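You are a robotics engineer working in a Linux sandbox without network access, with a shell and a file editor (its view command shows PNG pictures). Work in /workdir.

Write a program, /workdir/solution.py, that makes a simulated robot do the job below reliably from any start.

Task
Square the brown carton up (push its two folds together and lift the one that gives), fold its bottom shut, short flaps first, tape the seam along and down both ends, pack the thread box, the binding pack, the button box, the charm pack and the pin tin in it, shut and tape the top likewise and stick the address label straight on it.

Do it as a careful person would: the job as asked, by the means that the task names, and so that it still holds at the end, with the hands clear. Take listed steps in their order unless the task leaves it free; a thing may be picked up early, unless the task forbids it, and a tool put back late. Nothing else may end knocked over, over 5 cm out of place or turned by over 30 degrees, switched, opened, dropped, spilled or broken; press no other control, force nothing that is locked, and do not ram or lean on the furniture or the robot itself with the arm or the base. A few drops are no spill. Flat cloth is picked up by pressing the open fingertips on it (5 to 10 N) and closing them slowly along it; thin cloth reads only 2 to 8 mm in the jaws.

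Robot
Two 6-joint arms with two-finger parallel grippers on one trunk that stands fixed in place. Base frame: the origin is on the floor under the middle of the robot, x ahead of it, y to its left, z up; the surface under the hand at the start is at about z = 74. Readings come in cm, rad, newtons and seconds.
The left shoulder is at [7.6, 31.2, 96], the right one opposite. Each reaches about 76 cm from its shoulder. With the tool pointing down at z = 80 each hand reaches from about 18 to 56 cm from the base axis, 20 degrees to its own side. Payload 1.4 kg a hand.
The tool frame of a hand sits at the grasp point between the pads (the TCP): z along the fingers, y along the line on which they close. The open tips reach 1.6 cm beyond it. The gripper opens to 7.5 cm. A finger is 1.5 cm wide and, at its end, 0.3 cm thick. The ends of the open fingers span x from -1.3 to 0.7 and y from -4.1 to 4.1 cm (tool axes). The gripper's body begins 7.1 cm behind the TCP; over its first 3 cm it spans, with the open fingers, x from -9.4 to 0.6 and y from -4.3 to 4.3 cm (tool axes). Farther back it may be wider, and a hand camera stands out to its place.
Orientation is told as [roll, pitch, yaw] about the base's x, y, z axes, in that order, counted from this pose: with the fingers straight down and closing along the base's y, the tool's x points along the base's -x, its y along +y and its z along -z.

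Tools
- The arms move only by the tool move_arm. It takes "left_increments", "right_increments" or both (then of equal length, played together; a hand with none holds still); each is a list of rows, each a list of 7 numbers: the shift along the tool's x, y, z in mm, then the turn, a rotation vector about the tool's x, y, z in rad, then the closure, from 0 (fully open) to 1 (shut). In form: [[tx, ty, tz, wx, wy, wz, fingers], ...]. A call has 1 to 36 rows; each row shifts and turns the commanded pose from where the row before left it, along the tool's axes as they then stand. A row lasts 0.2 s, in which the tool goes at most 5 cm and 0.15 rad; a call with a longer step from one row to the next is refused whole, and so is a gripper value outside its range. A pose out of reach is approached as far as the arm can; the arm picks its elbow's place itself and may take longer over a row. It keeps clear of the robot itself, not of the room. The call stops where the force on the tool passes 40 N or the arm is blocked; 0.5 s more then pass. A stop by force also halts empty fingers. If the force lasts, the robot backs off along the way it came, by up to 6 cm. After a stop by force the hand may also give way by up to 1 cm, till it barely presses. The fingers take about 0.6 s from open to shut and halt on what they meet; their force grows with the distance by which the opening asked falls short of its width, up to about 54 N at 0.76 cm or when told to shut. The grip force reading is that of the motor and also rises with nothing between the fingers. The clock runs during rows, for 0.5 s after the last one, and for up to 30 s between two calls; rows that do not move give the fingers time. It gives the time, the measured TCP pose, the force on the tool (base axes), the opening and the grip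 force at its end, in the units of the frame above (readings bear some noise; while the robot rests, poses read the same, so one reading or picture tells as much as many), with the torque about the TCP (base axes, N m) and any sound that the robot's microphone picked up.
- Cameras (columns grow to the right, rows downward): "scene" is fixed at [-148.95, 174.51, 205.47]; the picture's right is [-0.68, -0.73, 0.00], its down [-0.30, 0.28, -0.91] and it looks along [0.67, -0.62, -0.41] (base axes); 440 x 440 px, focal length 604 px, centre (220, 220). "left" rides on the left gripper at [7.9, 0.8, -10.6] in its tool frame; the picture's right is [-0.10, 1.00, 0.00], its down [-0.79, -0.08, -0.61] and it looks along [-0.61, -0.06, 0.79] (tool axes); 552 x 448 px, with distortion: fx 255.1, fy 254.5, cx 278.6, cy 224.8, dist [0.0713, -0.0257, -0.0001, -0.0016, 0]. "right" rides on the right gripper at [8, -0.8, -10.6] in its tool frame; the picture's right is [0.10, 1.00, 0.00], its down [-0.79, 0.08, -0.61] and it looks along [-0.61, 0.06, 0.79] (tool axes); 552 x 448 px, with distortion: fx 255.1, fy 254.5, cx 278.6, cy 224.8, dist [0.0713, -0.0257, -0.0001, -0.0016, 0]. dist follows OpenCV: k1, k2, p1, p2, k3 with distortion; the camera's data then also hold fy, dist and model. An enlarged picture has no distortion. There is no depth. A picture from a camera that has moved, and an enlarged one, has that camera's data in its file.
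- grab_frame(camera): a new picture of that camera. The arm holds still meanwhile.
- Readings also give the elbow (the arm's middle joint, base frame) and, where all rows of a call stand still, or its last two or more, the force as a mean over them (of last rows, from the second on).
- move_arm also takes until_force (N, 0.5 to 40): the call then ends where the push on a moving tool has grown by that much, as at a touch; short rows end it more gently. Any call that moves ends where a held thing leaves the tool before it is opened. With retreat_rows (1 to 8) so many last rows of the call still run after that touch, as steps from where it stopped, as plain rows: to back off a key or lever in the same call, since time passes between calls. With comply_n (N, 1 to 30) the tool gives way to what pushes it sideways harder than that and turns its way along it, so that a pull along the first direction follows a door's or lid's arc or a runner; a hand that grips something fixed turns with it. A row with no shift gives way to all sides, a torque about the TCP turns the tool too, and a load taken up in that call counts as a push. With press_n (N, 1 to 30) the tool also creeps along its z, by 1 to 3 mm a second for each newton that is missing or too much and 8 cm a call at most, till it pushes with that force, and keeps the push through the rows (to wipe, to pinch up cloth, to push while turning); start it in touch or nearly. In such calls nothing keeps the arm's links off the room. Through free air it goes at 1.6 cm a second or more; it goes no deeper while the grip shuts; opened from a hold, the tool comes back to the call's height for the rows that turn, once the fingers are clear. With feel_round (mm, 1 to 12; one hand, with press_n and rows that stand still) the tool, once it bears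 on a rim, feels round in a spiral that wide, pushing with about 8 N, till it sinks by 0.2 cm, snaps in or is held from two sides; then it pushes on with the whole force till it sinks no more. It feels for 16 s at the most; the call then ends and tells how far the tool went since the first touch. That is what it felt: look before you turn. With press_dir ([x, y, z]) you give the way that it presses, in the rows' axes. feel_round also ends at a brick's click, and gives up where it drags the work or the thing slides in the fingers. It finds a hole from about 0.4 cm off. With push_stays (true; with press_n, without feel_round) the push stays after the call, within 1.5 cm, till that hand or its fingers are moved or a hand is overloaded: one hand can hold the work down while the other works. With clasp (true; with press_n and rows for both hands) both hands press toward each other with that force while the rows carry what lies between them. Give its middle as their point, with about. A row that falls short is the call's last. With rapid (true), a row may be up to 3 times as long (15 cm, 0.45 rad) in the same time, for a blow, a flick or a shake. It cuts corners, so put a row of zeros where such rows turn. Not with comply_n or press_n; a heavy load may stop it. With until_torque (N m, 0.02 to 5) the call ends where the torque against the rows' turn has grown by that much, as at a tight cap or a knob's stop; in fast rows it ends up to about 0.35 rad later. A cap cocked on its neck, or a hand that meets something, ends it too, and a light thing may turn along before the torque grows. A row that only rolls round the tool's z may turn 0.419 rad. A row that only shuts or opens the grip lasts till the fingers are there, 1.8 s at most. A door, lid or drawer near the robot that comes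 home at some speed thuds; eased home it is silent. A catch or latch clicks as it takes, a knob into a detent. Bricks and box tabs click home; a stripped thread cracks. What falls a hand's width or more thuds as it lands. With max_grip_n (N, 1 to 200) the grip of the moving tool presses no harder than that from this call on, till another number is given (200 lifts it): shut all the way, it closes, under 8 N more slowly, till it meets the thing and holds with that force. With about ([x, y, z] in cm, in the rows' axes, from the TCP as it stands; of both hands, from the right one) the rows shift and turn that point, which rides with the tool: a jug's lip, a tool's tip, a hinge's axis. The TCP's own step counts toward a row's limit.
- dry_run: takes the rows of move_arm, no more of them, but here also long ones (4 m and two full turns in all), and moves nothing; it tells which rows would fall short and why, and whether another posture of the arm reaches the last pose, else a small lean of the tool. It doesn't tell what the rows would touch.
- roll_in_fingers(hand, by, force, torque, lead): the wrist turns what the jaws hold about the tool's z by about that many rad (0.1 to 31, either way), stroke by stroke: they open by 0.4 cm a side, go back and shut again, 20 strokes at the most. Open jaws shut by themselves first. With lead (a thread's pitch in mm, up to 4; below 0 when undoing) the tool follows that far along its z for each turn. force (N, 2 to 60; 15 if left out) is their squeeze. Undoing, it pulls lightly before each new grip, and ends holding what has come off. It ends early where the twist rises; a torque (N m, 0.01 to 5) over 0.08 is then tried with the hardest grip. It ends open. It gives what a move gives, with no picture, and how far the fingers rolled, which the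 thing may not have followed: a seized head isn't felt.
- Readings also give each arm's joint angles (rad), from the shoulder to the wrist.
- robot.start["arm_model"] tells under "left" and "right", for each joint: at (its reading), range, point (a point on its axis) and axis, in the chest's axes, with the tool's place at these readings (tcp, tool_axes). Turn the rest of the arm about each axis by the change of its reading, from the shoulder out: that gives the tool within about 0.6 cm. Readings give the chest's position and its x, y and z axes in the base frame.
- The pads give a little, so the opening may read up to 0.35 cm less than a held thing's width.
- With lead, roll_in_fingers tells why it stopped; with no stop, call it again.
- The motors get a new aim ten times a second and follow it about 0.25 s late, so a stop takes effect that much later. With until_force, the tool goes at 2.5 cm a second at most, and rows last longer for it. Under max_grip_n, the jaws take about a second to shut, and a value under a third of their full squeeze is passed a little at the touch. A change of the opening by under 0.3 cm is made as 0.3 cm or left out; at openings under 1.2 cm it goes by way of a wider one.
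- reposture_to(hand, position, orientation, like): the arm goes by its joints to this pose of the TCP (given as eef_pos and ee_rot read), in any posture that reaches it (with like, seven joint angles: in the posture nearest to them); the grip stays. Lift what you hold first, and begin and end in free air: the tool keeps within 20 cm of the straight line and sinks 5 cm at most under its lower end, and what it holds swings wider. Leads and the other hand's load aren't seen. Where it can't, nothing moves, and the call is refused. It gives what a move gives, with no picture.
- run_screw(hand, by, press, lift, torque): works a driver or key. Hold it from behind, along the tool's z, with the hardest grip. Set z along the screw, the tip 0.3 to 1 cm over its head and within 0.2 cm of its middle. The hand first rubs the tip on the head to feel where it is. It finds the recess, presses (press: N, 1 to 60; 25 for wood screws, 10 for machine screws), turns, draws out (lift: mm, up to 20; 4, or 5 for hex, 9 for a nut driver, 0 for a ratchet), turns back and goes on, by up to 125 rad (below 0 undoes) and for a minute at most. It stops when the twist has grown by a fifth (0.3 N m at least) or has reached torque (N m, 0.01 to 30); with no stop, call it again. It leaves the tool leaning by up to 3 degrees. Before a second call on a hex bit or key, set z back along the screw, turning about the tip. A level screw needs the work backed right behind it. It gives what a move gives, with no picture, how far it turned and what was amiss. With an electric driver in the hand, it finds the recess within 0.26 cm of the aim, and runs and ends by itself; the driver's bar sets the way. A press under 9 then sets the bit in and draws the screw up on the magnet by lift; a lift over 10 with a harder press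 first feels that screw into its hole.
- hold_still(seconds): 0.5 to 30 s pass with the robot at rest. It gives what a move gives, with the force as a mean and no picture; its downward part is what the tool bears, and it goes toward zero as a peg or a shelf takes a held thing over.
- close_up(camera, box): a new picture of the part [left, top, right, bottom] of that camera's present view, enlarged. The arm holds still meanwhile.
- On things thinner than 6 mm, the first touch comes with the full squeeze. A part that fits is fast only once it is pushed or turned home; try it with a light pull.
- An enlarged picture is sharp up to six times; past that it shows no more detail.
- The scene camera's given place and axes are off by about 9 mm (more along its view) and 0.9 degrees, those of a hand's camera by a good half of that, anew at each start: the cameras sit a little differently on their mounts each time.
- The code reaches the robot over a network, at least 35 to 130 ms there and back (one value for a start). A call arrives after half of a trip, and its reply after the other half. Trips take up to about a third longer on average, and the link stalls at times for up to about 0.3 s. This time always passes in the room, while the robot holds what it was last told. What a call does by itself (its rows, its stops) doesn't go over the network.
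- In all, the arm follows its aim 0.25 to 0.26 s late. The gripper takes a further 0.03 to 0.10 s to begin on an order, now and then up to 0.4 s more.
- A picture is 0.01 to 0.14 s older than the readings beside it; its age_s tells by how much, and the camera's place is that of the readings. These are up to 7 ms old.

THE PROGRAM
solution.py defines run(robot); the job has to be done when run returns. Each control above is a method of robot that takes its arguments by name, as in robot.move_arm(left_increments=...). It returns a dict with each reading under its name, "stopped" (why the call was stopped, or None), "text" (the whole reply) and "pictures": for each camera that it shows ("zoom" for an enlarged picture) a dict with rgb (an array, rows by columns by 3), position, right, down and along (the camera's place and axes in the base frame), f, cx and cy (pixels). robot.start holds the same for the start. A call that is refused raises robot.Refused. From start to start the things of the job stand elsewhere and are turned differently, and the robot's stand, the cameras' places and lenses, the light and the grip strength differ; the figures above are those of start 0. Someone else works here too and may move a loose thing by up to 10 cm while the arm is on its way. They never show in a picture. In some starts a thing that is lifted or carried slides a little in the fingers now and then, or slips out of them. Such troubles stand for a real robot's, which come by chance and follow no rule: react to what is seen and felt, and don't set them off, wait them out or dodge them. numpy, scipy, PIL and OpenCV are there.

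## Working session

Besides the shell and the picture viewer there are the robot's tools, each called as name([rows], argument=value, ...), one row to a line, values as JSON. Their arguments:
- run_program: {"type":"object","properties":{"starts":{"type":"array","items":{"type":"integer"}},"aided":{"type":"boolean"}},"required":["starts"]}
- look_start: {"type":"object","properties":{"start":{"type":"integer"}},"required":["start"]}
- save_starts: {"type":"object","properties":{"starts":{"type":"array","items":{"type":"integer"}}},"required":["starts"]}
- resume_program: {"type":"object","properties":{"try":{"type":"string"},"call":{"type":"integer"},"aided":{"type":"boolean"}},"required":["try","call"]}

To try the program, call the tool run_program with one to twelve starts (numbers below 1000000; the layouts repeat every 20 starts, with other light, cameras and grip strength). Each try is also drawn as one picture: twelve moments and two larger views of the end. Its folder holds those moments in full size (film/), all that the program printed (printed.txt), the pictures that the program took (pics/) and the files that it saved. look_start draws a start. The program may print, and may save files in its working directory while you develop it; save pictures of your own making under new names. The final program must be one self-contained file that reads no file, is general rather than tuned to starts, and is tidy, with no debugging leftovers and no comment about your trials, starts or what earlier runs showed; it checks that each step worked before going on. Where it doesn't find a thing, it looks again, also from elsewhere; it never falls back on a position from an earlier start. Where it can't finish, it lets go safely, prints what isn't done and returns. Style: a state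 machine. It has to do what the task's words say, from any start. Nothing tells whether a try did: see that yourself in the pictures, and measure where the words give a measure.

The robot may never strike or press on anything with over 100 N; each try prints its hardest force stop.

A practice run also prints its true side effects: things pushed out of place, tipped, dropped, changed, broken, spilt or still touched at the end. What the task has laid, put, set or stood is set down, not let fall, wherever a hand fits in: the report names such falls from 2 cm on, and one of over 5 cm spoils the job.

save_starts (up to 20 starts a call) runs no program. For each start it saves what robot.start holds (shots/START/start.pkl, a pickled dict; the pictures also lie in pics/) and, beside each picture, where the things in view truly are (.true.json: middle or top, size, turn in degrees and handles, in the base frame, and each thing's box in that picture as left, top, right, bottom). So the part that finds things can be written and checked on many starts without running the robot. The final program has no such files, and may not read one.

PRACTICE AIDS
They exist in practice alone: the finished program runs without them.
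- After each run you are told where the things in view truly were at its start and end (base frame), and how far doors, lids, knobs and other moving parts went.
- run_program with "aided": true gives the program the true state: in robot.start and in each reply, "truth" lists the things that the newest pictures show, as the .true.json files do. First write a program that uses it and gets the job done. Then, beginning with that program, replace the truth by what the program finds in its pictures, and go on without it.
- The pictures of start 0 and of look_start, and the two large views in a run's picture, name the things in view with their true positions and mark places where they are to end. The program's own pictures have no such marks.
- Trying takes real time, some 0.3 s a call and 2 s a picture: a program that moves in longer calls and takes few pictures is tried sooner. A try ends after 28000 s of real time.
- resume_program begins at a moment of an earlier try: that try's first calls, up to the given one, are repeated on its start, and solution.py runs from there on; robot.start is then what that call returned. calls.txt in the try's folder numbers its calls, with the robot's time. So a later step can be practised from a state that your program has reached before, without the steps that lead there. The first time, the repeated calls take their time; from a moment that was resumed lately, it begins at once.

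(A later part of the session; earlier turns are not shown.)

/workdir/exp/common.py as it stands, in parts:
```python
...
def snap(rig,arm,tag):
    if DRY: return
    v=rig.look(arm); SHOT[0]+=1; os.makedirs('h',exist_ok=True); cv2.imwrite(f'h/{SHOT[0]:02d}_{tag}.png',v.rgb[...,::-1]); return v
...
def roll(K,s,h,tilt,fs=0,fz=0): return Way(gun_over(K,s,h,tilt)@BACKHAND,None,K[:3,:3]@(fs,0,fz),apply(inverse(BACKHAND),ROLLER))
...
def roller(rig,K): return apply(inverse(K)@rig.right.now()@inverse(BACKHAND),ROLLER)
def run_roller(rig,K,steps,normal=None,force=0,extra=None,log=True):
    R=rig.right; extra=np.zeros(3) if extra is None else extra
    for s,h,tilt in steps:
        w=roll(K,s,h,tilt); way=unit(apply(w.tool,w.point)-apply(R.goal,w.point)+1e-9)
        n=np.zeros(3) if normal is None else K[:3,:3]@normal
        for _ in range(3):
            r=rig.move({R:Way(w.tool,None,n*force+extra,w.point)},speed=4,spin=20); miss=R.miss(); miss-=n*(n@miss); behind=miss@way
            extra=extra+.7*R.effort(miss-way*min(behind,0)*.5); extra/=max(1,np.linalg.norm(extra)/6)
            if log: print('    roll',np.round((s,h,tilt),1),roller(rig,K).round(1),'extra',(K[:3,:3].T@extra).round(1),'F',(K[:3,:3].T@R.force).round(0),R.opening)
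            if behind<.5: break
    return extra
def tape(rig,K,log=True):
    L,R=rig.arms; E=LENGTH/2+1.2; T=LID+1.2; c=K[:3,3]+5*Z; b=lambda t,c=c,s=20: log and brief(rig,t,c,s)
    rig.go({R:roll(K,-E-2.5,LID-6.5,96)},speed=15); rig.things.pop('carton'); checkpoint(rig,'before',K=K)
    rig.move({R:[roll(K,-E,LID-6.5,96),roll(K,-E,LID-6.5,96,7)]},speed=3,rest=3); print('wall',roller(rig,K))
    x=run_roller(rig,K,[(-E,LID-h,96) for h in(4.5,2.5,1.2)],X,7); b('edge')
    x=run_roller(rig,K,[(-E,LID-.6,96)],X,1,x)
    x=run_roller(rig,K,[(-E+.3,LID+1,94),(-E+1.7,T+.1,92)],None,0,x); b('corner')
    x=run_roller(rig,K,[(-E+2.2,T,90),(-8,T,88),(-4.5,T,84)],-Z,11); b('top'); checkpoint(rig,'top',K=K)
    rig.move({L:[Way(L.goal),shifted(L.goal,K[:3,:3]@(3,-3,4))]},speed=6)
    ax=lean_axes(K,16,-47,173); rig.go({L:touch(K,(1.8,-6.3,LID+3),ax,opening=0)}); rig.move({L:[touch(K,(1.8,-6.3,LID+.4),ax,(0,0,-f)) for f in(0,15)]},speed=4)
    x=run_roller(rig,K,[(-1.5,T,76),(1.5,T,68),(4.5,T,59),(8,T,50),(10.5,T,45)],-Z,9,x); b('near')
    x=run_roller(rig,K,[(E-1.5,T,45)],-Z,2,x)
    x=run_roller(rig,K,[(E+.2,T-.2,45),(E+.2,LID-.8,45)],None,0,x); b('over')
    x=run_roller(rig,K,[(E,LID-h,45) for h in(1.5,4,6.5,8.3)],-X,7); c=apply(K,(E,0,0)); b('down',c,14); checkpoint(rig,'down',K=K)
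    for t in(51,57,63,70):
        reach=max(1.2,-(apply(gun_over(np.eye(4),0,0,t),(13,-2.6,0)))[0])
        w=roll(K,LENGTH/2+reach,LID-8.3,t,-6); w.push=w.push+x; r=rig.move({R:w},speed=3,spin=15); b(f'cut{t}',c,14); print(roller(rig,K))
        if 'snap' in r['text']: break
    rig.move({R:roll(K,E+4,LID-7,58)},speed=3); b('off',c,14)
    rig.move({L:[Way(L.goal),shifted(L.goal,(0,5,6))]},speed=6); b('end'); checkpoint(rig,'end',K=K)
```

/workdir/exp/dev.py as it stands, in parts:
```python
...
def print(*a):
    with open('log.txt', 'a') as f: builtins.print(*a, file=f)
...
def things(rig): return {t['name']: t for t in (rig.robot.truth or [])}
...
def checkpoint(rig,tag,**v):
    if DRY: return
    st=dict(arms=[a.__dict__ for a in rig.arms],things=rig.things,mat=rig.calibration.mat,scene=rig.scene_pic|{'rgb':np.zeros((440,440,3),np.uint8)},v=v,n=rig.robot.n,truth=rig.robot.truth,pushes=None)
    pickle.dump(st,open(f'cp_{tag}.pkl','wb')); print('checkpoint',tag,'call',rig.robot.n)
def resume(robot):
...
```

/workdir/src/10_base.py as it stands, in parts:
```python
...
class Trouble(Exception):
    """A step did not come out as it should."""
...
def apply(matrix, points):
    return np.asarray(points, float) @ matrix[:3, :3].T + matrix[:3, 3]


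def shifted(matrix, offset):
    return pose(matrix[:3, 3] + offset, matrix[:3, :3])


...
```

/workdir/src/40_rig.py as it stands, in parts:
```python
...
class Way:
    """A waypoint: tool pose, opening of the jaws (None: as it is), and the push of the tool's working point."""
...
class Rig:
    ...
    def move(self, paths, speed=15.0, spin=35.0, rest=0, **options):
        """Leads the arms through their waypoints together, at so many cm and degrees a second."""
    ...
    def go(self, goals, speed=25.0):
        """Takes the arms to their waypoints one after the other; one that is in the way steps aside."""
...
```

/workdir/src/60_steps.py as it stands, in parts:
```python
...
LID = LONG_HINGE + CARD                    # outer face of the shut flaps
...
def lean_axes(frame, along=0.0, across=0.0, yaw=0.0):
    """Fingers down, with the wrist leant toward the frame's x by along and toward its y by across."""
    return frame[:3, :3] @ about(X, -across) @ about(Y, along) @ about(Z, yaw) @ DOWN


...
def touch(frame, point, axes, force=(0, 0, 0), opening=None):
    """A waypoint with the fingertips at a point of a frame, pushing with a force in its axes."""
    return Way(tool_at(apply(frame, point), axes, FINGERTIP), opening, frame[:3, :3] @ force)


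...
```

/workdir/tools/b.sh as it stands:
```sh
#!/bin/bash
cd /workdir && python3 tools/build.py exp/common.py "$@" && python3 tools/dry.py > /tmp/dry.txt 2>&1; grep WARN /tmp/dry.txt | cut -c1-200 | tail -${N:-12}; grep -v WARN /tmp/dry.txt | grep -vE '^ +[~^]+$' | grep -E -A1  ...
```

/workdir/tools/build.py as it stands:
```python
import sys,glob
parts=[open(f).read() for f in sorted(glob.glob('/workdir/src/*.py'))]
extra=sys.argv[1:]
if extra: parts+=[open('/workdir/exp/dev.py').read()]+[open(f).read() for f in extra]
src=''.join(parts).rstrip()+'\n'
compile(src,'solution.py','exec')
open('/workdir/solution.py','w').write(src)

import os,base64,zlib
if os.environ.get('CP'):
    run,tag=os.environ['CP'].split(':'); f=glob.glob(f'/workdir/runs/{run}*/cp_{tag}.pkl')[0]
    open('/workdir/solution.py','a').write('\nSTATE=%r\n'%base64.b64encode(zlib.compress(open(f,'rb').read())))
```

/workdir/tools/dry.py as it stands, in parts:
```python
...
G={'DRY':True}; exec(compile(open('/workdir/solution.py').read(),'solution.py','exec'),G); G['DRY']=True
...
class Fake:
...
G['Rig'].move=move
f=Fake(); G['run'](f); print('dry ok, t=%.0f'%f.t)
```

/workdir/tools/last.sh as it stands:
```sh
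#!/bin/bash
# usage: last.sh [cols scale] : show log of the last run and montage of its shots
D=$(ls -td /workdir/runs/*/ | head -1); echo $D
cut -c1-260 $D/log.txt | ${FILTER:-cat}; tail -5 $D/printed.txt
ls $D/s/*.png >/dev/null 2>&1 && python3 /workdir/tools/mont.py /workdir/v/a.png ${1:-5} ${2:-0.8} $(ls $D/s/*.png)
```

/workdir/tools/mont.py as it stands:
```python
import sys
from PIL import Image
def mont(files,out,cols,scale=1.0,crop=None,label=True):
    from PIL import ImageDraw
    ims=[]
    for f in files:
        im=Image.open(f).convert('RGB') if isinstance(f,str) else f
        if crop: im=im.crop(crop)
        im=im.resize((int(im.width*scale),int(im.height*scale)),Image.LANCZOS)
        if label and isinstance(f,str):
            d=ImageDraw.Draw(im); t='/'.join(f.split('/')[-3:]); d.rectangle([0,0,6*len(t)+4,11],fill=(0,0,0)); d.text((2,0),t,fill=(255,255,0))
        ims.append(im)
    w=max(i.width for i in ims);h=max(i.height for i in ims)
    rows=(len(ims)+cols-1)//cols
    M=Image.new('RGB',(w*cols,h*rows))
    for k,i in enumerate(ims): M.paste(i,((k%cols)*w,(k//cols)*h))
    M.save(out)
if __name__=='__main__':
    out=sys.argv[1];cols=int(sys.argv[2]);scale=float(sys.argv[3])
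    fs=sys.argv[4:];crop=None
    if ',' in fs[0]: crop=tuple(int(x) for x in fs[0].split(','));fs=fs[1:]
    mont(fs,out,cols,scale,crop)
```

run_program(starts=[16], aided=true)

```text
start 16: the program ran to its end; ended at 308 s after 183 calls; force stops 0; side effects: kit carton is still touched; kit gun is still touched; picture: runs/038_start16/film.png
truly, at the start (base frame, cm): brown carton middle [39.5, -8.5, 74.2], turned -90.0 degrees; thread box middle [56.0, 25.0, 76.1], turned -90.0 degrees; brown carton inside top [35.0, -8.5, 82.3], turned -90.0 degrees; binding pack middle [47.0, 25.0, 75.6], turned -90.0 degrees; button box middle [38.0, 26.0, 75.9], turned -90.0 degrees; charm pack middle [53.0, 14.3, 75.8], turned -90.0 degrees; pin tin middle [41.0, 14.5, 75.7], turned -90.0 degrees; address label middle [59.9, -31.0, 81.5], turned -90.0 degrees; brown carton front bottom flap middle [30.4, -8.5, 74.2], turned to 0.0 degrees (shut 90.0, open 0.0); brown carton left bottom flap middle [30.8, -5.0, 74.8], turned to 0.0 degrees (shut 90.0, open 0.0); brown carton left wall middle [39.5, -5.0, 74.8], turned to 2.0 degrees (shut 90.0, open 0.0); brown carton back bottom flap middle [30.4, -24.5, 75.1], turned to 0.0 degrees (shut 90.0, open 0.0); order board middle [47.0, 20.5, 74.3], turned -90.0 degrees; brown carton back wall middle [39.5, -24.5, 75.1], turned to 178.0 degrees (shut 90.0, open 0.0); brown carton right bottom flap middle [30.8, -28.0, 74.5], turned to -0.0 degrees (shut 90.0, open 0.0); brown carton right wall middle [39.5, -28.0, 74.5], turned to 2.0 degrees (shut 90.0, open 0.0)
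truly, at the end (base frame, cm): brown carton middle [19.7, 15.2, 86.9], turned -72.0 degrees; thread box middle [57.2, 25.8, 76.1], turned -95.0 degrees; brown carton inside top [27.1, 17.9, 91.8], turned -72.0 degrees; binding pack middle [48.2, 26.6, 75.6], turned -95.0 degrees; button box middle [39.3, 28.3, 75.9], turned -95.0 degrees; charm pack middle [53.2, 15.4, 75.8], turned -95.0 degrees; pin tin middle [41.4, 16.6, 75.7], turned -95.0 degrees; address label middle [59.9, -31.0, 81.5], turned -90.0 degrees; red tape gun middle [27.3, 3.2, 99.6], turned -33.0 degrees; brown carton front bottom flap middle [23.2, 16.6, 92.2], turned to 89.5 degrees (shut 90.0, open 0.0); brown carton right wall middle [31.0, 7.0, 87.9], turned to 92.1 degrees (shut 90.0, open 0.0); brown carton back bottom flap middle [30.8, 19.7, 92.7], turned to 89.5 degrees (shut 90.0, open 0.0); brown carton left bottom flap middle [24.8, 25.4, 91.7], turned to 89.7 degrees (shut 90.0, open 0.0); brown carton back wall middle [35.0, 20.9, 87.8], turned to 87.9 degrees (shut 90.0, open 0.0); brown carton right top flap middle [31.6, 6.8, 79.2], turned to 0.0 degrees (shut 90.0, open 0.0); brown carton front top flap middle [20.2, 15.0, 77.8], turned to -1.0 degrees (shut 90.0, open 0.0)
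truly, parts that move: brown carton front bottom flap turns from 90 (shut) to 0 (open) degrees: 0 at the start, -2.8 to 90.3 on the way, 89.5 at the end; brown carton left bottom flap turns from 90 (shut) to 0 (open) degrees: 0 at the start, 0 to 146.8 on the way, 89.7 at the end; brown carton left wall turns from 90 (shut) to 0 (open) degrees: 2 at the start, 2 to 94.2 on the way, 88.7 at the end; brown carton back bottom flap turns from 90 (shut) to 0 (open) degrees: 0 at the start, -2.5 to 90.3 on the way, 89.5 at the end; brown carton back wall turns from 90 (shut) to 0 (open) degrees: 178 at the start, 45 to 178 on the way, 87.9 at the end; brown carton right bottom flap turns from 90 (shut) to 0 (open) degrees: -0 at the start, -0 to 140.7 on the way, 89.7 at the end; brown carton right wall turns from 90 (shut) to 0 (open) degrees: 2 at the start, 2 to 135 on the way, 92.1 at the end; brown carton right top flap turns from 90 (shut) to 0 (open) degrees: -0 at the start, -0 to -0 on the way, 0 at the end
```

```bash
cd /workdir && FILTER="sed -E s/[blfr]tf=[-0-9]*//g;s/gun.\[[^;]*;//" tools/last.sh 6 0.65
```

```text
/workdir/runs/038_start16/
cal [np.int64(7), np.int64(6)] [-0.    3.43 -7.16] [array([-0.14, -0.91, -0.09, -1.87, -0.52, -4.7 ]), array([-0.77, -0.42, -0.63, -1.17, -2.95,  0.15])]
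gun ([38.0, -54.7, 76.9], 41.0)
[53 t=98.5] up: carton [38.3, -15.6, 87.1] yaw -35.0 tilt 90;  bbf=0 bw=94 fbf=0 lbf=0 lw=85 rbf=0 rw=85 |l e[-0.1 -0.  -0.4] F[ 0.  1. -3.] o0.0 |r e[ 0.1 -0.  -0. ] F[1. 0. 0.] o0.0
[42.99 -8.9  87.05] 145.0
checkpoint up call 53
[59 t=110.6] sh22: carton [37.7, -15.2, 87.1] yaw -35.0 tilt 90; bbf=0 bw=96 fbf=0 lbf=21  lw=83 rbf=15 rw=83 |l e[-0.1 -0.1 -0. ] F[-4.  3.  1.] o0.0 |r e[ 0.2 -0.2 -0.1] F[-2. -2. -4.] o0.0
[62 t=113.2] sh68: carton [37.8, -15.2, 87.1] yaw -35.0 tilt 90; bbf=-1 bw=93 fbf=-2 lbf=66  lw=86 rbf=60 rw=86 |l e[-0.2 -0.1  0.3] F[-3.  1.  3.] o0.0 |r e[-0.1  0.1  0.5] F[ 0. -1.  5.] o0.0
[66 t=116.9] sh135: carton [38.0, -15.1, 87.1] yaw -36.0 tilt 90; fbf=-1  lbf=146  lw=88 rbf=140  rw=88 |l e[-0.6  0.7 -0.5] F[-1.  1.  1.] o0.0 |r e[ 0.5 -0.3  0.1] F[2. 3. 3.] o0.0
[69 t=126.0] shorts: carton [37.9, -15.1, 87.1] yaw -36.0 tilt 90; bbf=-1 bw=91 fbf=-1 lbf=87  lw=88 rbf=84 rw=88 |l e[ 0.1  0.  -0.3] F[-0.  0. -0.] o0.0 |r e[-0.2  0.1 -0.2] F[-2. -0. -1.] o0.0
[42.71 -8.49 87.05] 144.0
[87 t=158.8] longs: carton [37.7, -15.7, 87.1] yaw -37.0 tilt 90; bbf=51 bw=90 fbf=1  lbf=87 lw=89 rbf=87 rw=89 |l e[0.1 0.  0.3] F[-6.  2. -2.] o0.0 |r e[ 0.   0.1 -0. ] F[ 1.  0. -0.] o0.0
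[106 t=183.7] longs: carton [38.1, -15.1, 87.1] yaw -37.0 tilt 90; bbf=51  bw=91 fbf=50 lbf=88 lw=88 rbf=88 rw=88 |l e[-0.1 -0.1  0. ] F[-3.  0. -0.] o0.0 |r e[ 0.1 -0.1 -0.2] F[ 1. -0.  0.] o0.0
[43.02 -8.57 87.08] 143.0
[113 t=204.4] straddle: carton [38.2, -14.9, 87.1] yaw -37.0 tilt 90;  bbf=90 bw=91 fbf=90 lbf=90  lw=88 rbf=90 |l e[-0.8  0.5 -0.4] F[-1.  2. 21.] o5.0 |r e[ 0.1 -0.1 -0.3] F[ 0. -1. -5.] o2.18
checkpoint before call 115
wall [-12.32   0.18  -1.41]
    roll [-13.    0.9  96. ] [-12.2   0.3  -0.2] extra [0.1 0.6 1.6] F [-5.  1. -6.] 2.18
   ! 118 heard: rip
    roll [-13.    0.9  96. ] [-12.2   0.2   0.6] extra [0.2 0.5 2. ] F [-6.  0. -4.] 2.18
    roll [-13.    2.9  96. ] [-12.2   0.    2.9] extra [0.2 0.5 2. ] F [-7. -2. -4.] 2.18
   ! 120 heard: rip
    roll [-13.    4.2  96. ] [-12.2   0.    4.2] extra [0.2 0.4 2.1] F [-6. -1. -5.] 2.18
[121 t=224.7] edge: carton [38.1, -14.9, 87.1] yaw -37.0 tilt 90;  bbf=90 bw=91 fbf=90 lbf=90  lw=88 rbf=90 |l e[-0.8  0.5 -0.4] F[-2.  1. 23.] o5.0 |r e[-0.3  0.3 -0.2] F[ 5. -3. -6.] o2.18
    roll [-13.    4.8  96. ] [-12.8  -0.2   5.5] extra [0.1 0.6 1.7] F [-6. -2. -3.] 2.18
    roll [-12.7   6.4  94. ] [-12.8  -0.1   7.1] extra [0.1 0.5 1.4] F [ 1.  0. -8.] 2.18
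    roll [-11.4   6.7  92. ] [-11.6  -0.2   7.4] extra [0.1 0.2 0.6] F [-5. -3. -2.] 2.18
[125 t=229.5] corner: carton [38.1, -14.9, 87.1] yaw -37.0 tilt 90;  bbf=90 bw=91 fbf=90 lbf=90  lw=88 rbf=90 |l e[-0.8  0.5 -0.4] F[-2.  1. 21.] o5.0 |r e[ 0.1 -0.1  0.7] F[ 6. -1. -2.] o2.18
   ! 126 heard: rip
    roll [-10.8   6.6  90. ] [-12.6   3.1   0.7] extra [ 0.5 -5.1 -3. ] F [-5. -2. -3.] 2.18
    roll [-10.8   6.6  90. ] [-12.5   2.4   0. ] extra [ 0.6 -5.1 -3. ] F [-4. -0. -2.] 2.18
    roll [-10.8   6.6  90. ] [-12.5   2.5   0. ] extra [ 0.6 -5.1 -3. ] F [-4. -0. -3.] 2.18
    roll [-8.   6.6 88. ] [-12.3   2.6   0.3] extra [ 1.3 -5.2 -2.7] F [-9. -3. -4.] 2.18
    roll [-8.   6.6 88. ] [-12.2   2.6   0.3] extra [ 1.5 -5.2 -2.5] F [-7.  1. -4.] 2.18
    roll [-8.   6.6 88. ] [-12.2   2.6   0.3] extra [ 1.7 -5.2 -2.5] F [-8.  1. -4.] 2.18
    roll [-4.5  6.6 84. ] [-10.7   2.8   1.4] extra [ 2.9 -5.  -1.5] F [-11.  -0.  -3.] 2.24
    roll [-4.5  6.6 84. ] [-10.5   2.7   1.5] extra [ 3.5 -4.8 -0.9] F [-9.  1. -4.] 2.24
    roll [-4.5  6.6 84. ] [-10.    2.5   1.9] extra [ 3.7 -4.7 -0.7] F [-8.  4. -6.] 2.28
[135 t=241.6] top: carton [37.4, -14.3, 87.8] yaw -37.0 tilt 90;  bbf=90 bw=91 fbf=90 lbf=90  lw=88 rbf=90 |l e[-1.7  1.2 -0.5] F[-1.  1. 25.] o4.96 |r e[ 2.6 -2.5 -4.9] F[ 4. -8. -6.] o2.28
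checkpoint top call 135
   ! 136 heard: snap
    roll [-1.5  6.6 76. ] [5.2 4.3 0.1] extra [ 1.  -4.7 -3.6] F [-2. -2. -3.] 2.18
    roll [ 1.5  6.6 68. ] [ 4.9  5.8 -1.4] extra [-0.5 -4.  -4.4] F [-3. -1. -0.] 2.18
    roll [ 4.5  6.6 59. ] [ 4.1  6.4 -0.9] extra [-1.7 -3.7 -4.4] F [-3. -1.  0.] 2.18
    roll [ 8.   6.6 50. ] [4.  7.2 1.1] extra [-1.8 -4.3 -3.8] F [-7. -2.  0.] 2.18
    roll [ 8.   6.6 50. ] [3.9 7.  1.1] extra [-1.7 -4.5 -3.5] F [-5.  2. -1.] 2.18
    roll [ 8.   6.6 50. ] [4.3 6.5 1.1] extra [-1.8 -4.5 -3.5] F [-8.  4. -2.] 2.18
    roll [10.5  6.6 45. ] [5.6 5.7 3. ] extra [ 1.7 -5.3 -2.1] F [-9.  1.  2.] 2.18
    roll [10.5  6.6 45. ] [7.5 2.9 3.9] extra [ 2.8 -5.1 -1.6] F [-8. -2.  0.] 2.21
    roll [10.5  6.6 45. ] [7.6 2.8 3.9] extra [ 3.3 -4.8 -1.4] F [-10.  -1.  -2.] 2.21
[148 t=269.0] near: carton [25.1, -0.7, 87.1] yaw -38.0 tilt 90;  bbf=89 bw=89 fbf=89 lbf=89 rbf=89  rw=90 |l e[ 0.2  3.1 -7.7] F[-0.  0.  0.] o0.0 |r e[ 1.5 -1.5 -3.7] F[ 8. -5. -2.] o2.21
    roll [11.5  6.6 45. ] [10.7 -0.4  6.6] extra [ 5.9 -0.5  1.1] F [-8.  1. -1.] 2.21
    roll [11.5  6.6 45. ] [10.9 -0.3  7.2] extra [5.4 1.7 1.9] F [-6. -0. -3.] 2.21
    roll [11.5  6.6 45. ] [10.8  0.   7.1] extra [5.  2.5 2.2] F [-4. -3. -1.] 2.21
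    roll [13.2  6.4 45. ] [11.5  0.1  8.2] extra [5.4 2.6 0.8] F [-4. -1. -2.] 2.21
    roll [13.2  6.4 45. ] [11.5  0.3  8. ] extra [ 5.5  2.3 -0.3] F [-7. -1. -1.] 2.21
    roll [13.2  6.4 45. ] [11.5  0.5  7.9] extra [ 5.5  1.9 -1.2] F [-6. -0. -1.] 2.21
    roll [13.2  4.6 45. ] [10.9  0.7  6.1] extra [ 5.5  1.9 -1.4] F [-6. -1.  1.] 2.21
    roll [13.2  4.6 45. ] [10.9  0.7  6. ] extra [ 5.5  2.  -1.3] F [-7.  0.  0.] 2.21
    roll [13.2  4.6 45. ] [10.9  0.7  6. ] extra [ 5.5  2.1 -1.2] F [-5. -1. -1.] 2.21
[158 t=279.0] over: carton [24.5, 3.4, 87.7] yaw -41.0 tilt 87;  bbf=89  bw=87 fbf=89 rbf=89  rw=92 |l e[ 0.1  3.1 -7.7] F[-2.  0. -0.] o0.0 |r e[ 1.2 -1.1  0.8] F[ 5. -3. -1.] o2.21
    roll [13.   3.9 45. ] [6.9 3.6 5.3] extra [-3.9 -3.7 -2.7] F [ 1. -1. -3.] 2.18
    roll [13.   3.9 45. ] [5.7 4.1 5.4] extra [-4.  -3.7 -2.6] F [-2.  4. -5.] 2.18
    roll [13.   3.9 45. ] [5.5 4.2 5.4] extra [-4.  -3.6 -2.6] F [-0. -1. -4.] 2.18
    roll [13.   1.4 45. ] [5.4 4.6 2.9] extra [-4.1 -3.6 -2.6] F [-0. -0. -4.] 2.18
    roll [13.   1.4 45. ] [5.4 4.5 2.8] extra [-4.1 -3.6 -2.6] F [ 0.  1. -4.] 2.18
    roll [13.   1.4 45. ] [5.4 4.5 2.9] extra [-4.1 -3.6 -2.6] F [ 0.  0. -3.] 2.18
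    roll [13.  -1.1 45. ] [5.4 4.6 0.3] extra [-4.1 -3.5 -2.6] F [ 0.  1. -2.] 2.18
    roll [13.  -1.1 45. ] [5.3 4.6 0.3] extra [-4.1 -3.5 -2.6] F [ 0. -0. -4.] 2.18
    roll [13.  -1.1 45. ] [5.3 4.6 0.3] extra [-4.1 -3.5 -2.6] F [ 1. -1. -3.] 2.18
    roll [13.  -2.9 45. ] [ 5.1  4.5 -0.3] extra [-4.1 -3.4 -2.8] F [-0.  1. -1.] 2.18
    roll [13.  -2.9 45. ] [ 4.8  4.7 -0.3] extra [-4.1 -3.3 -2.8] F [-0. -1. -3.] 2.18
    roll [13.  -2.9 45. ] [ 4.8  4.8 -0.3] extra [-4.1 -3.3 -2.8] F [-1.  2. -1.] 2.18
[171 t=292.4] down: carton [23.9, 4.8, 87.1] yaw -47.0 tilt 88;  bbf=89 bw=87 fbf=89 lbf=89 rbf=89  rw=92 |l e[ 0.2  3.1 -7.7] F[-1. -0.  1.] o0.0 |r e[ 3.7 -4.2 -0.6] F[-0. -2. -1.] o2.18
checkpoint down call 171
[173 t=293.9] cut51: carton [23.9, 4.8, 87.1] yaw -47.0 tilt 88;  bbf=89 bw=87 fbf=89 lbf=89 rbf=89  rw=92 |l e[ 0.2  3.1 -7.7] F[-1.  1.  0.] o0.0 |r e[ 3.4 -3.9 -1. ] F[-1.  2. -5.] o2.18
[ 5.1   4.2  -1.32]
[175 t=295.4] cut57: carton [23.9, 4.9, 87.1] yaw -47.0 tilt 88;  bbf=89 bw=87 fbf=89 lbf=89 rbf=89  rw=92 |l e[ 0.2  3.1 -7.7] F[-1.  0.  0.] o0.0 |r e[ 3.4 -3.8 -1.1] F[-1. -1. -4.] o2.18
[ 5.    3.97 -1.78]
[177 t=297.1] cut63: carton [23.9, 4.9, 87.1] yaw -47.0 tilt 88;  bbf=89  bw=87 fbf=89 rbf=89  rw=92 |l e[ 0.2  3.1 -7.7] F[-0.  1. -0.] o0.0 |r e[ 3.6 -4.  -0.8] F[-0. -0. -5.] o2.18
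[ 4.69  3.68 -1.83]
[179 t=298.9] cut70: carton [23.9, 4.9, 87.1] yaw -47.0 tilt 88;  bbf=89  bw=87 fbf=89 rbf=89  rw=92 |l e[ 0.2  3.1 -7.7] F[-1.  0.  0.] o0.0 |r e[ 4.  -4.1 -0. ] F[-2. -3. -5.] o2.18
[ 4.16  2.64 -1.56]
[181 t=304.0] off: carton [19.7, 15.2, 86.9] yaw -72.0 tilt 87;  bbf=89  bw=87 fbf=89 rbf=89  rw=92 |l e[ 0.2  3.1 -7.7] F[-1.  1.  0.] o0.0 |r e[ 0.2 -0.2 -0.1] F[-1. -2. -4.] o2.18
[183 t=307.8] end: carton [19.7, 15.2, 86.9] yaw -72.0 tilt 87;  bbf=89 bw=87 fbf=89 lbf=89 rbf=89  rw=92 |l e[-0.2 -0.1 -0.3] F[ 1. -0.  0.] o0.0 |r e[ 0.2 -0.1 -0.1] F[-0. -2. -5.] o2.18
checkpoint end call 183
```

View /workdir/v/a.png

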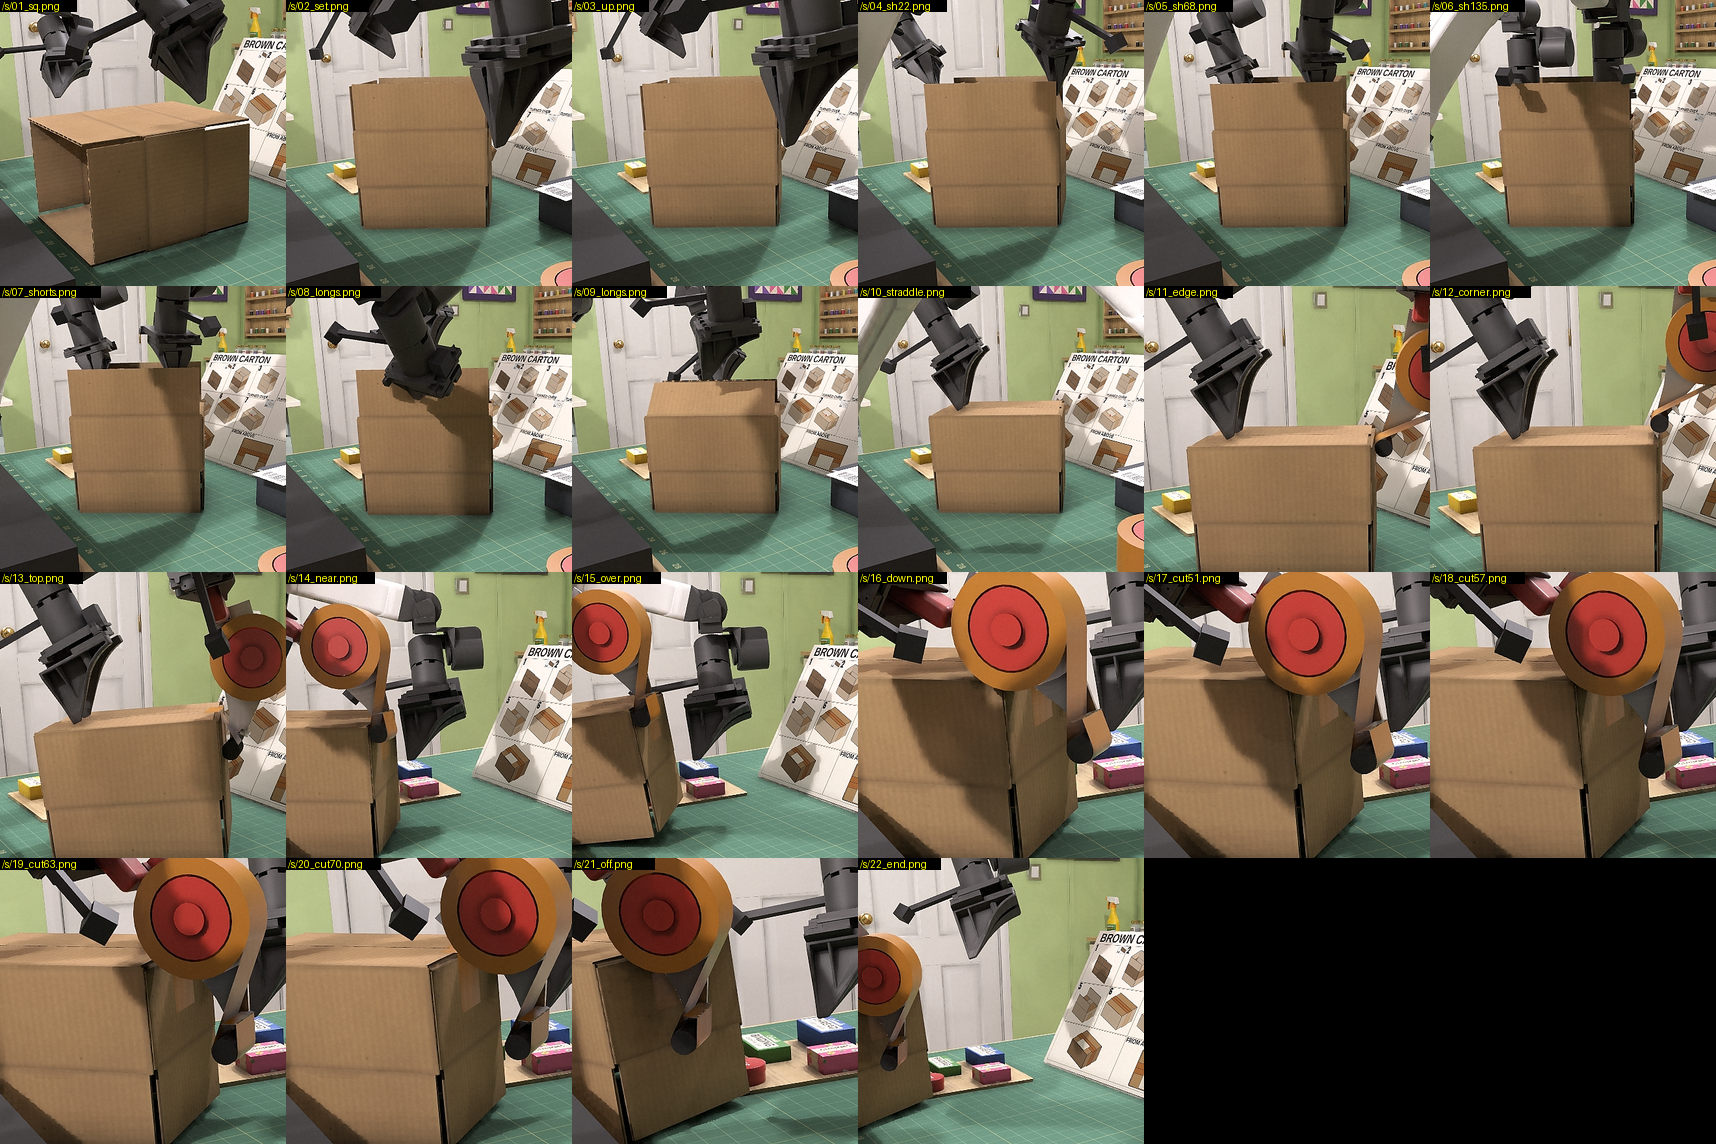

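```bash
cd /workdir
python3 - <<'E'
p='exp/common.py'; s=open(p).read()
s=s.replace("            if behind<.5: break\n","            if np.linalg.norm(miss)>3: raise Trouble('roller off')\n            if behind<.5: break\n")
a=s.index("    rig.go({R:roll(K,-E-2.5,LID-6.5,96)}"); b=s.index("    for t in(51,57")
s=s[:a]+'''    if 'carton' in rig.things: rig.go({R:roll(K,-E-2.5,LID-6.5,96)},speed=15); rig.things.pop('carton'); checkpoint(rig,'before',K=K)
    rig.move({R:[roll(K,-E,LID-6.5,96),roll(K,-E,LID-6.5,96,7)]},speed=3,rest=3); print('wall',roller(rig,K))
    x=run_roller(rig,K,[(-E,LID-h,96) for h in(4.5,2.5,1.2)],X,7,1.5*Z)
    x=run_roller(rig,K,[(-E,LID-.9,96)],X,1,x)
    x=run_roller(rig,K,[(-E,T,95),(-9.8,T,92)],None,0,x*.5); b('corner')
    x=run_roller(rig,K,[(-9,T,90),(-7,T,88),(-4.5,T,84)],-Z,11,x*(1,1,0)); b('top'); checkpoint(rig,'top',K=K)
    rig.move({L:[Way(L.goal),shifted(L.goal,K[:3,:3]@(3,-3,4))]},speed=6)
    ax=lean_axes(K,16,-47,173); rig.go({L:touch(K,(1.8,-6.3,LID+3),ax,opening=0)}); rig.move({L:[touch(K,(1.8,-6.3,LID+.4),ax,(0,0,-f)) for f in(0,15)]},speed=4)
    x=run_roller(rig,K,[(-1.5,T,76),(1.5,T,68),(4.5,T,59),(7.5,T,51),(10,T,45)],-Z,9,x); b('near')
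    x=run_roller(rig,K,[(10.6,T,45)],-Z,1,x)
    x=run_roller(rig,K,[(E+.7,T-.2,45),(E+.7,LID-.8,45)],None,0,x); b('over')
    x=run_roller(rig,K,[(E,LID-h,45) for h in(2,4,6.5,8.3)],-X,7,x*Z); c=apply(K,(E,0,0)); b('down',c,14); checkpoint(rig,'down',K=K)
'''+s[b:]
open(p,'w').write(s)
E
cat > exp/e20.py <<'E'
def run(robot):
    rig,v=resume(robot); L,R=rig.arms; K=v['K']
    tape(rig,K); snap(rig,L,'l')
E
CP=038:before tools/b.sh exp/e20.py; grep 'no way' /tmp/dry/log.txt
```

```text
    tape(rig,K); snap(rig,L,'l')
--
  File "solution.py", line 1012, in run_roller
    if np.linalg.norm(miss)>3: raise Trouble('roller off')
Trouble: roller off
```

```bash
cd /workdir && python3 - <<'E'
p='tools/dry.py'; s=open(p).read()
s=s.replace("f=Fake();","now0=G['Arm'].now; G['Arm'].now=lambda a: a.goal if hasattr(a,'goal') else now0(a)\nf=Fake();")
open(p,'w').write(s)
E
CP=038:before tools/b.sh exp/e20.py; grep 'no way' /tmp/dry/log.txt
```

```text
WARN [('run', 1037), ('tape', 1034)] {'left eased6': -0.7}
dry ok, t=63
```

resume_program(try="038_start16", call=115, aided=true)

```text
start 16: the program ran to its end; ended at 285 s after 44 calls; force stops 0; side effects: kit gun is still touched; picture: runs/039_start16/film.png
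truly, at the start (base frame, cm): brown carton middle [39.5, -8.5, 74.2], turned -90.0 degrees; thread box middle [56.0, 25.0, 76.1], turned -90.0 degrees; brown carton inside top [35.0, -8.5, 82.3], turned -90.0 degrees; binding pack middle [47.0, 25.0, 75.6], turned -90.0 degrees; button box middle [38.0, 26.0, 75.9], turned -90.0 degrees; charm pack middle [53.0, 14.3, 75.8], turned -90.0 degrees; pin tin middle [41.0, 14.5, 75.7], turned -90.0 degrees; address label middle [59.9, -31.0, 81.5], turned -90.0 degrees; brown carton front bottom flap middle [30.4, -8.5, 74.2], turned to 0.0 degrees (shut 90.0, open 0.0); brown carton left bottom flap middle [30.8, -5.0, 74.8], turned to 0.0 degrees (shut 90.0, open 0.0); brown carton left wall middle [39.5, -5.0, 74.8], turned to 2.0 degrees (shut 90.0, open 0.0); brown carton back bottom flap middle [30.4, -24.5, 75.1], turned to 0.0 degrees (shut 90.0, open 0.0); order board middle [47.0, 20.5, 74.3], turned -90.0 degrees; brown carton back wall middle [39.5, -24.5, 75.1], turned to 178.0 degrees (shut 90.0, open 0.0); brown carton right bottom flap middle [30.8, -28.0, 74.5], turned to -0.0 degrees (shut 90.0, open 0.0); brown carton right wall middle [39.5, -28.0, 74.5], turned to 2.0 degrees (shut 90.0, open 0.0)
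truly, at the end (base frame, cm): brown carton middle [39.4, -15.6, 87.1], turned -34.0 degrees; brown carton inside top [44.0, -8.8, 91.6], turned -34.0 degrees; button box middle [38.0, 26.0, 75.9], turned -90.0 degrees; address label middle [59.9, -31.0, 81.5], turned -90.0 degrees; red tape gun middle [26.7, 3.2, 99.8], turned -38.0 degrees; brown carton back bottom flap middle [46.7, -5.6, 92.2], turned to 90.3 degrees (shut 90.0, open 0.0); brown carton left bottom flap middle [37.9, -4.7, 91.8], turned to 90.0 degrees (shut 90.0, open 0.0); brown carton back wall middle [49.0, -2.3, 87.1], turned to 91.4 degrees (shut 90.0, open 0.0); brown carton left wall middle [34.6, -2.3, 87.1], turned to 88.6 degrees (shut 90.0, open 0.0); brown carton front bottom flap middle [41.7, -12.2, 92.2], turned to 90.2 degrees (shut 90.0, open 0.0); brown carton right bottom flap middle [50.5, -13.1, 91.8], turned to 90.0 degrees (shut 90.0, open 0.0); brown carton back top flap middle [48.9, -2.4, 78.0], turned to 1.8 degrees (shut 90.0, open 0.0); brown carton left top flap middle [34.6, -2.3, 78.4], turned to -0.0 degrees (shut 90.0, open 0.0); brown carton right wall middle [53.9, -15.5, 87.1], turned to 88.6 degrees (shut 90.0, open 0.0); brown carton front top flap middle [39.5, -15.5, 78.0], turned to 0.5 degrees (shut 90.0, open 0.0); brown carton right top flap middle [53.8, -15.5, 78.4], turned to -0.0 degrees (shut 90.0, open 0.0)
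truly, parts that move: brown carton front bottom flap turns from 90 (shut) to 0 (open) degrees: 0 at the start, -2.8 to 90.3 on the way, 90.2 at the end; brown carton left bottom flap turns from 90 (shut) to 0 (open) degrees: 0 at the start, 0 to 146.8 on the way, 90 at the end; brown carton left wall turns from 90 (shut) to 0 (open) degrees: 2 at the start, 2 to 94.2 on the way, 88.6 at the end; brown carton back bottom flap turns from 90 (shut) to 0 (open) degrees: 0 at the start, -2.5 to 90.3 on the way, 90.3 at the end; brown carton back wall turns from 90 (shut) to 0 (open) degrees: 178 at the start, 45 to 178 on the way, 91.4 at the end; brown carton right bottom flap turns from 90 (shut) to 0 (open) degrees: -0 at the start, -0 to 140.7 on the way, 90 at the end; brown carton right wall turns from 90 (shut) to 0 (open) degrees: 2 at the start, 2 to 135 on the way, 88.6 at the end; brown carton right top flap turns from 90 (shut) to 0 (open) degrees: -0 at the start, -0 to -0 on the way, -0 at the end
```

```bash
cd /workdir && FILTER="sed -E s/[blfr]tf=[-0-9]*//g;s/gun.\[[^;]*;//" tools/last.sh 4 0.9
```

```text
/workdir/runs/039_start16/
wall [-12.36   0.14  -1.28]
   ! 117 heard: rip
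    roll [-13.    0.9  96. ] [-12.3  -0.    0.8] extra [0.  0.2 1.8] F [-8. -2. -4.] 2.18
    roll [-13.    2.9  96. ] [-12.3   0.1   2.8] extra [0.  0.2 2. ] F [-6. -0. -6.] 2.18
   ! 119 heard: rip
    roll [-13.    4.2  96. ] [-12.3   0.    4.4] extra [0.  0.  1.8] F [-6.  0. -6.] 2.18
    roll [-13.    4.5  96. ] [-12.9  -0.1   5. ] extra [-0.   0.2  1.6] F [ 1.  2. -6.] 2.18
    roll [-13.    6.6  95. ] [-13.3  -0.2   6.7] extra [0.1 0.4 0.9] F [-6. -2. -2.] 2.18
    roll [-9.8  6.6 92. ] [-10.   -0.1   7.1] extra [0.1 0.  0.3] F [-2. -1. -5.] 2.18
[123 t=229.2] corner: carton [38.1, -14.9, 87.1] yaw -37.0 tilt 90;  bbf=90 bw=91 fbf=90 lbf=90  lw=88 rbf=90 |l e[-0.8  0.5 -0.4] F[-1.  2. 22.] o5.0 |r e[ 0.1 -0.1  0.5] F[ 2. -0. -5.] o2.18
   ! 124 heard: rip
    roll [-9.   6.6 90. ] [-9.8 -0.   6.4] extra [0.5 0.  0.2] F [-1.  0.  8.] 2.18
    roll [-9.   6.6 90. ] [-9.7 -0.   6.4] extra [0.9 0.  0.3] F [-0.  1.  7.] 2.18
    roll [-9.   6.6 90. ] [-9.6 -0.1  6.4] extra [1.1 0.1 0.5] F [-1. -0.  8.] 2.18
   ! 127 heard: rip
    roll [-7.   6.6 88. ] [-7.4  0.   6.4] extra [1.4 0.1 0.6] F [-3.  0.  8.] 2.18
   ! 128 heard: rip
    roll [-4.5  6.6 84. ] [-4.5 -0.   6.4] extra [1.4 0.1 0.6] F [-2. -0.  8.] 2.18
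[129 t=237.2] top: carton [38.1, -14.9, 87.1] yaw -37.0 tilt 90;  bbf=90 bw=91 fbf=90 lbf=90  lw=88 rbf=90 |l e[-0.8  0.5 -0.4] F[-1.  2. 23.] o4.96 |r e[ 0.1  0.  -0.3] F[ 2. -1.  8.] o2.18
checkpoint top call 129
   ! 133 heard: rip, rip
    roll [-1.5  6.6 76. ] [-1.2 -0.1  6.3] extra [1.3 0.4 0.8] F [-2. -2.  6.] 2.18
   ! 134 heard: rip
    roll [ 1.5  6.6 68. ] [1.7 0.1 6.3] extra [ 1.1 -0.1  0.4] F [-1. -0.  5.] 2.18
   ! 135 heard: rip
    roll [ 4.5  6.6 59. ] [ 4.5 -0.1  6.3] extra [1.3 0.3 0.7] F [-1. -1.  6.] 2.18
   ! 136 heard: rip
    roll [ 7.5  6.6 51. ] [ 7.5 -0.   6.3] extra [1.3 0.3 0.7] F [-1.  1.  5.] 2.18
   ! 137 heard: rip
    roll [10.   6.6 45. ] [9.9 0.2 6.3] extra [ 1.2 -0.   0.5] F [0. 1. 6.] 2.18
[138 t=260.0] near: carton [38.1, -14.9, 87.1] yaw -37.0 tilt 90;  bbf=90  bw=91 fbf=90 lbf=90 lw=88 rbf=90 |l e[ 0.1  0.4 -0.5] F[ 0.  0. 14.] o0.0 |r e[ 0.1 -0.1 -0.4] F[-0. -1.  6.] o2.18
   ! 139 heard: rip
    roll [10.6  6.6 45. ] [11.3 -0.5  6.6] extra [1.6 1.1 1.2] F [-1.  0. -4.] 2.18
    roll [13.7  6.4 45. ] [14.3 -0.3  6.6] extra [1.6 1.4 1.2] F [-3.  2. -6.] 2.18
    roll [13.7  4.6 45. ] [14.3 -0.4  5. ] extra [0.8 0.8 0.4] F [-1. -0. -3.] 2.18
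[142 t=265.2] over: carton [38.1, -14.9, 87.1] yaw -37.0 tilt 90;  bbf=90  bw=91 fbf=90 lbf=90 lw=88 rbf=90 |l e[ 0.1  0.3 -0.5] F[-0. -1. 16.] o0.0 |r e[-0.2  0.2  0.6] F[ 1. -0. -3.] o2.18
   ! 143 heard: rip
    roll [13.   3.4 45. ] [12.2  0.1  4.3] extra [-1.9 -2.6 -2. ] F [ 7. -1. -2.] 2.18
    roll [13.   3.4 45. ] [12.2 -0.   3.8] extra [-2.4 -3.4 -2.8] F [ 6.  0. -2.] 2.18
   ! 145 heard: rip
    roll [13.   1.4 45. ] [12.2  0.   1.7] extra [-2.9 -4.  -3.4] F [ 8. -1. -3.] 2.18
    roll [13.  -1.1 45. ] [12.2 -0.1 -1.1] extra [-2.4 -3.3 -2.9] F [ 7. -0. -1.] 2.18
    roll [13.  -2.9 45. ] [12.2  0.  -2.6] extra [-2.9 -3.9 -3.5] F [ 7.  0. -1.] 2.21
[148 t=272.1] down: carton [38.8, -15.2, 87.1] yaw -36.0 tilt 90;  bbf=90  bw=91 fbf=90 lbf=90 lw=88 rbf=90 |l e[ 0.3  0.2 -0.5] F[-0. -1. 14.] o0.0 |r e[ 0.5 -0.2 -0. ] F[-6.  4. -1.] o2.21
checkpoint down call 148
[150 t=273.7] cut51: carton [39.4, -15.5, 87.1] yaw -34.0 tilt 90;  bbf=90  bw=91 fbf=90 lbf=90 lw=88 rbf=90 |l e[ 0.7  0.  -0.5] F[-0. -1. 14.] o0.0 |r e[0.3 0.1 0.2] F[-9.  5. -2.] o2.18
[11.77 -0.49 -1.93]
[152 t=275.2] cut57: carton [39.5, -15.5, 87.1] yaw -34.0 tilt 90;  bbf=90  bw=91 fbf=90 lbf=90 lw=88 rbf=90 |l e[ 0.7  0.  -0.5] F[-2. -2. 14.] o0.0 |r e[0.4 0.3 1.4] F[-6.  7. -2.] o2.18
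[12.08 -1.23 -1.02]
   ! 153 heard: snap
[154 t=276.7] cut63: carton [39.5, -15.6, 87.1] yaw -34.0 tilt 90;  bbf=90  bw=91 fbf=90 lbf=90 lw=88 rbf=90 |l e[ 0.7  0.  -0.5] F[-1. -1. 15.] o0.0 |r e[0.8 0.2 2.6] F[-8.  4.  0.] o2.18
[12.   -2.27  0.12]
[156 t=280.9] off: carton [39.5, -15.6, 87.1] yaw -34.0 tilt 90;  bbf=90  bw=91 fbf=90 lbf=90 lw=88 rbf=90 |l e[ 0.7  0.  -0.5] F[-1. -0. 14.] o0.0 |r e[ 0.  -0.   0.1] F[ 0. -0. -3.] o2.18
[158 t=284.7] end: carton [39.4, -15.6, 87.1] yaw -34.0 tilt 90;  bbf=90  bw=91 fbf=90 lbf=90 lw=88 rbf=90 |l e[-0.1 -0.1 -0.3] F[ 4. -2.  1.] o0.0 |r e[ 0.1 -0.   0.1] F[ 0. -2. -3.] o2.18
checkpoint end call 158
```

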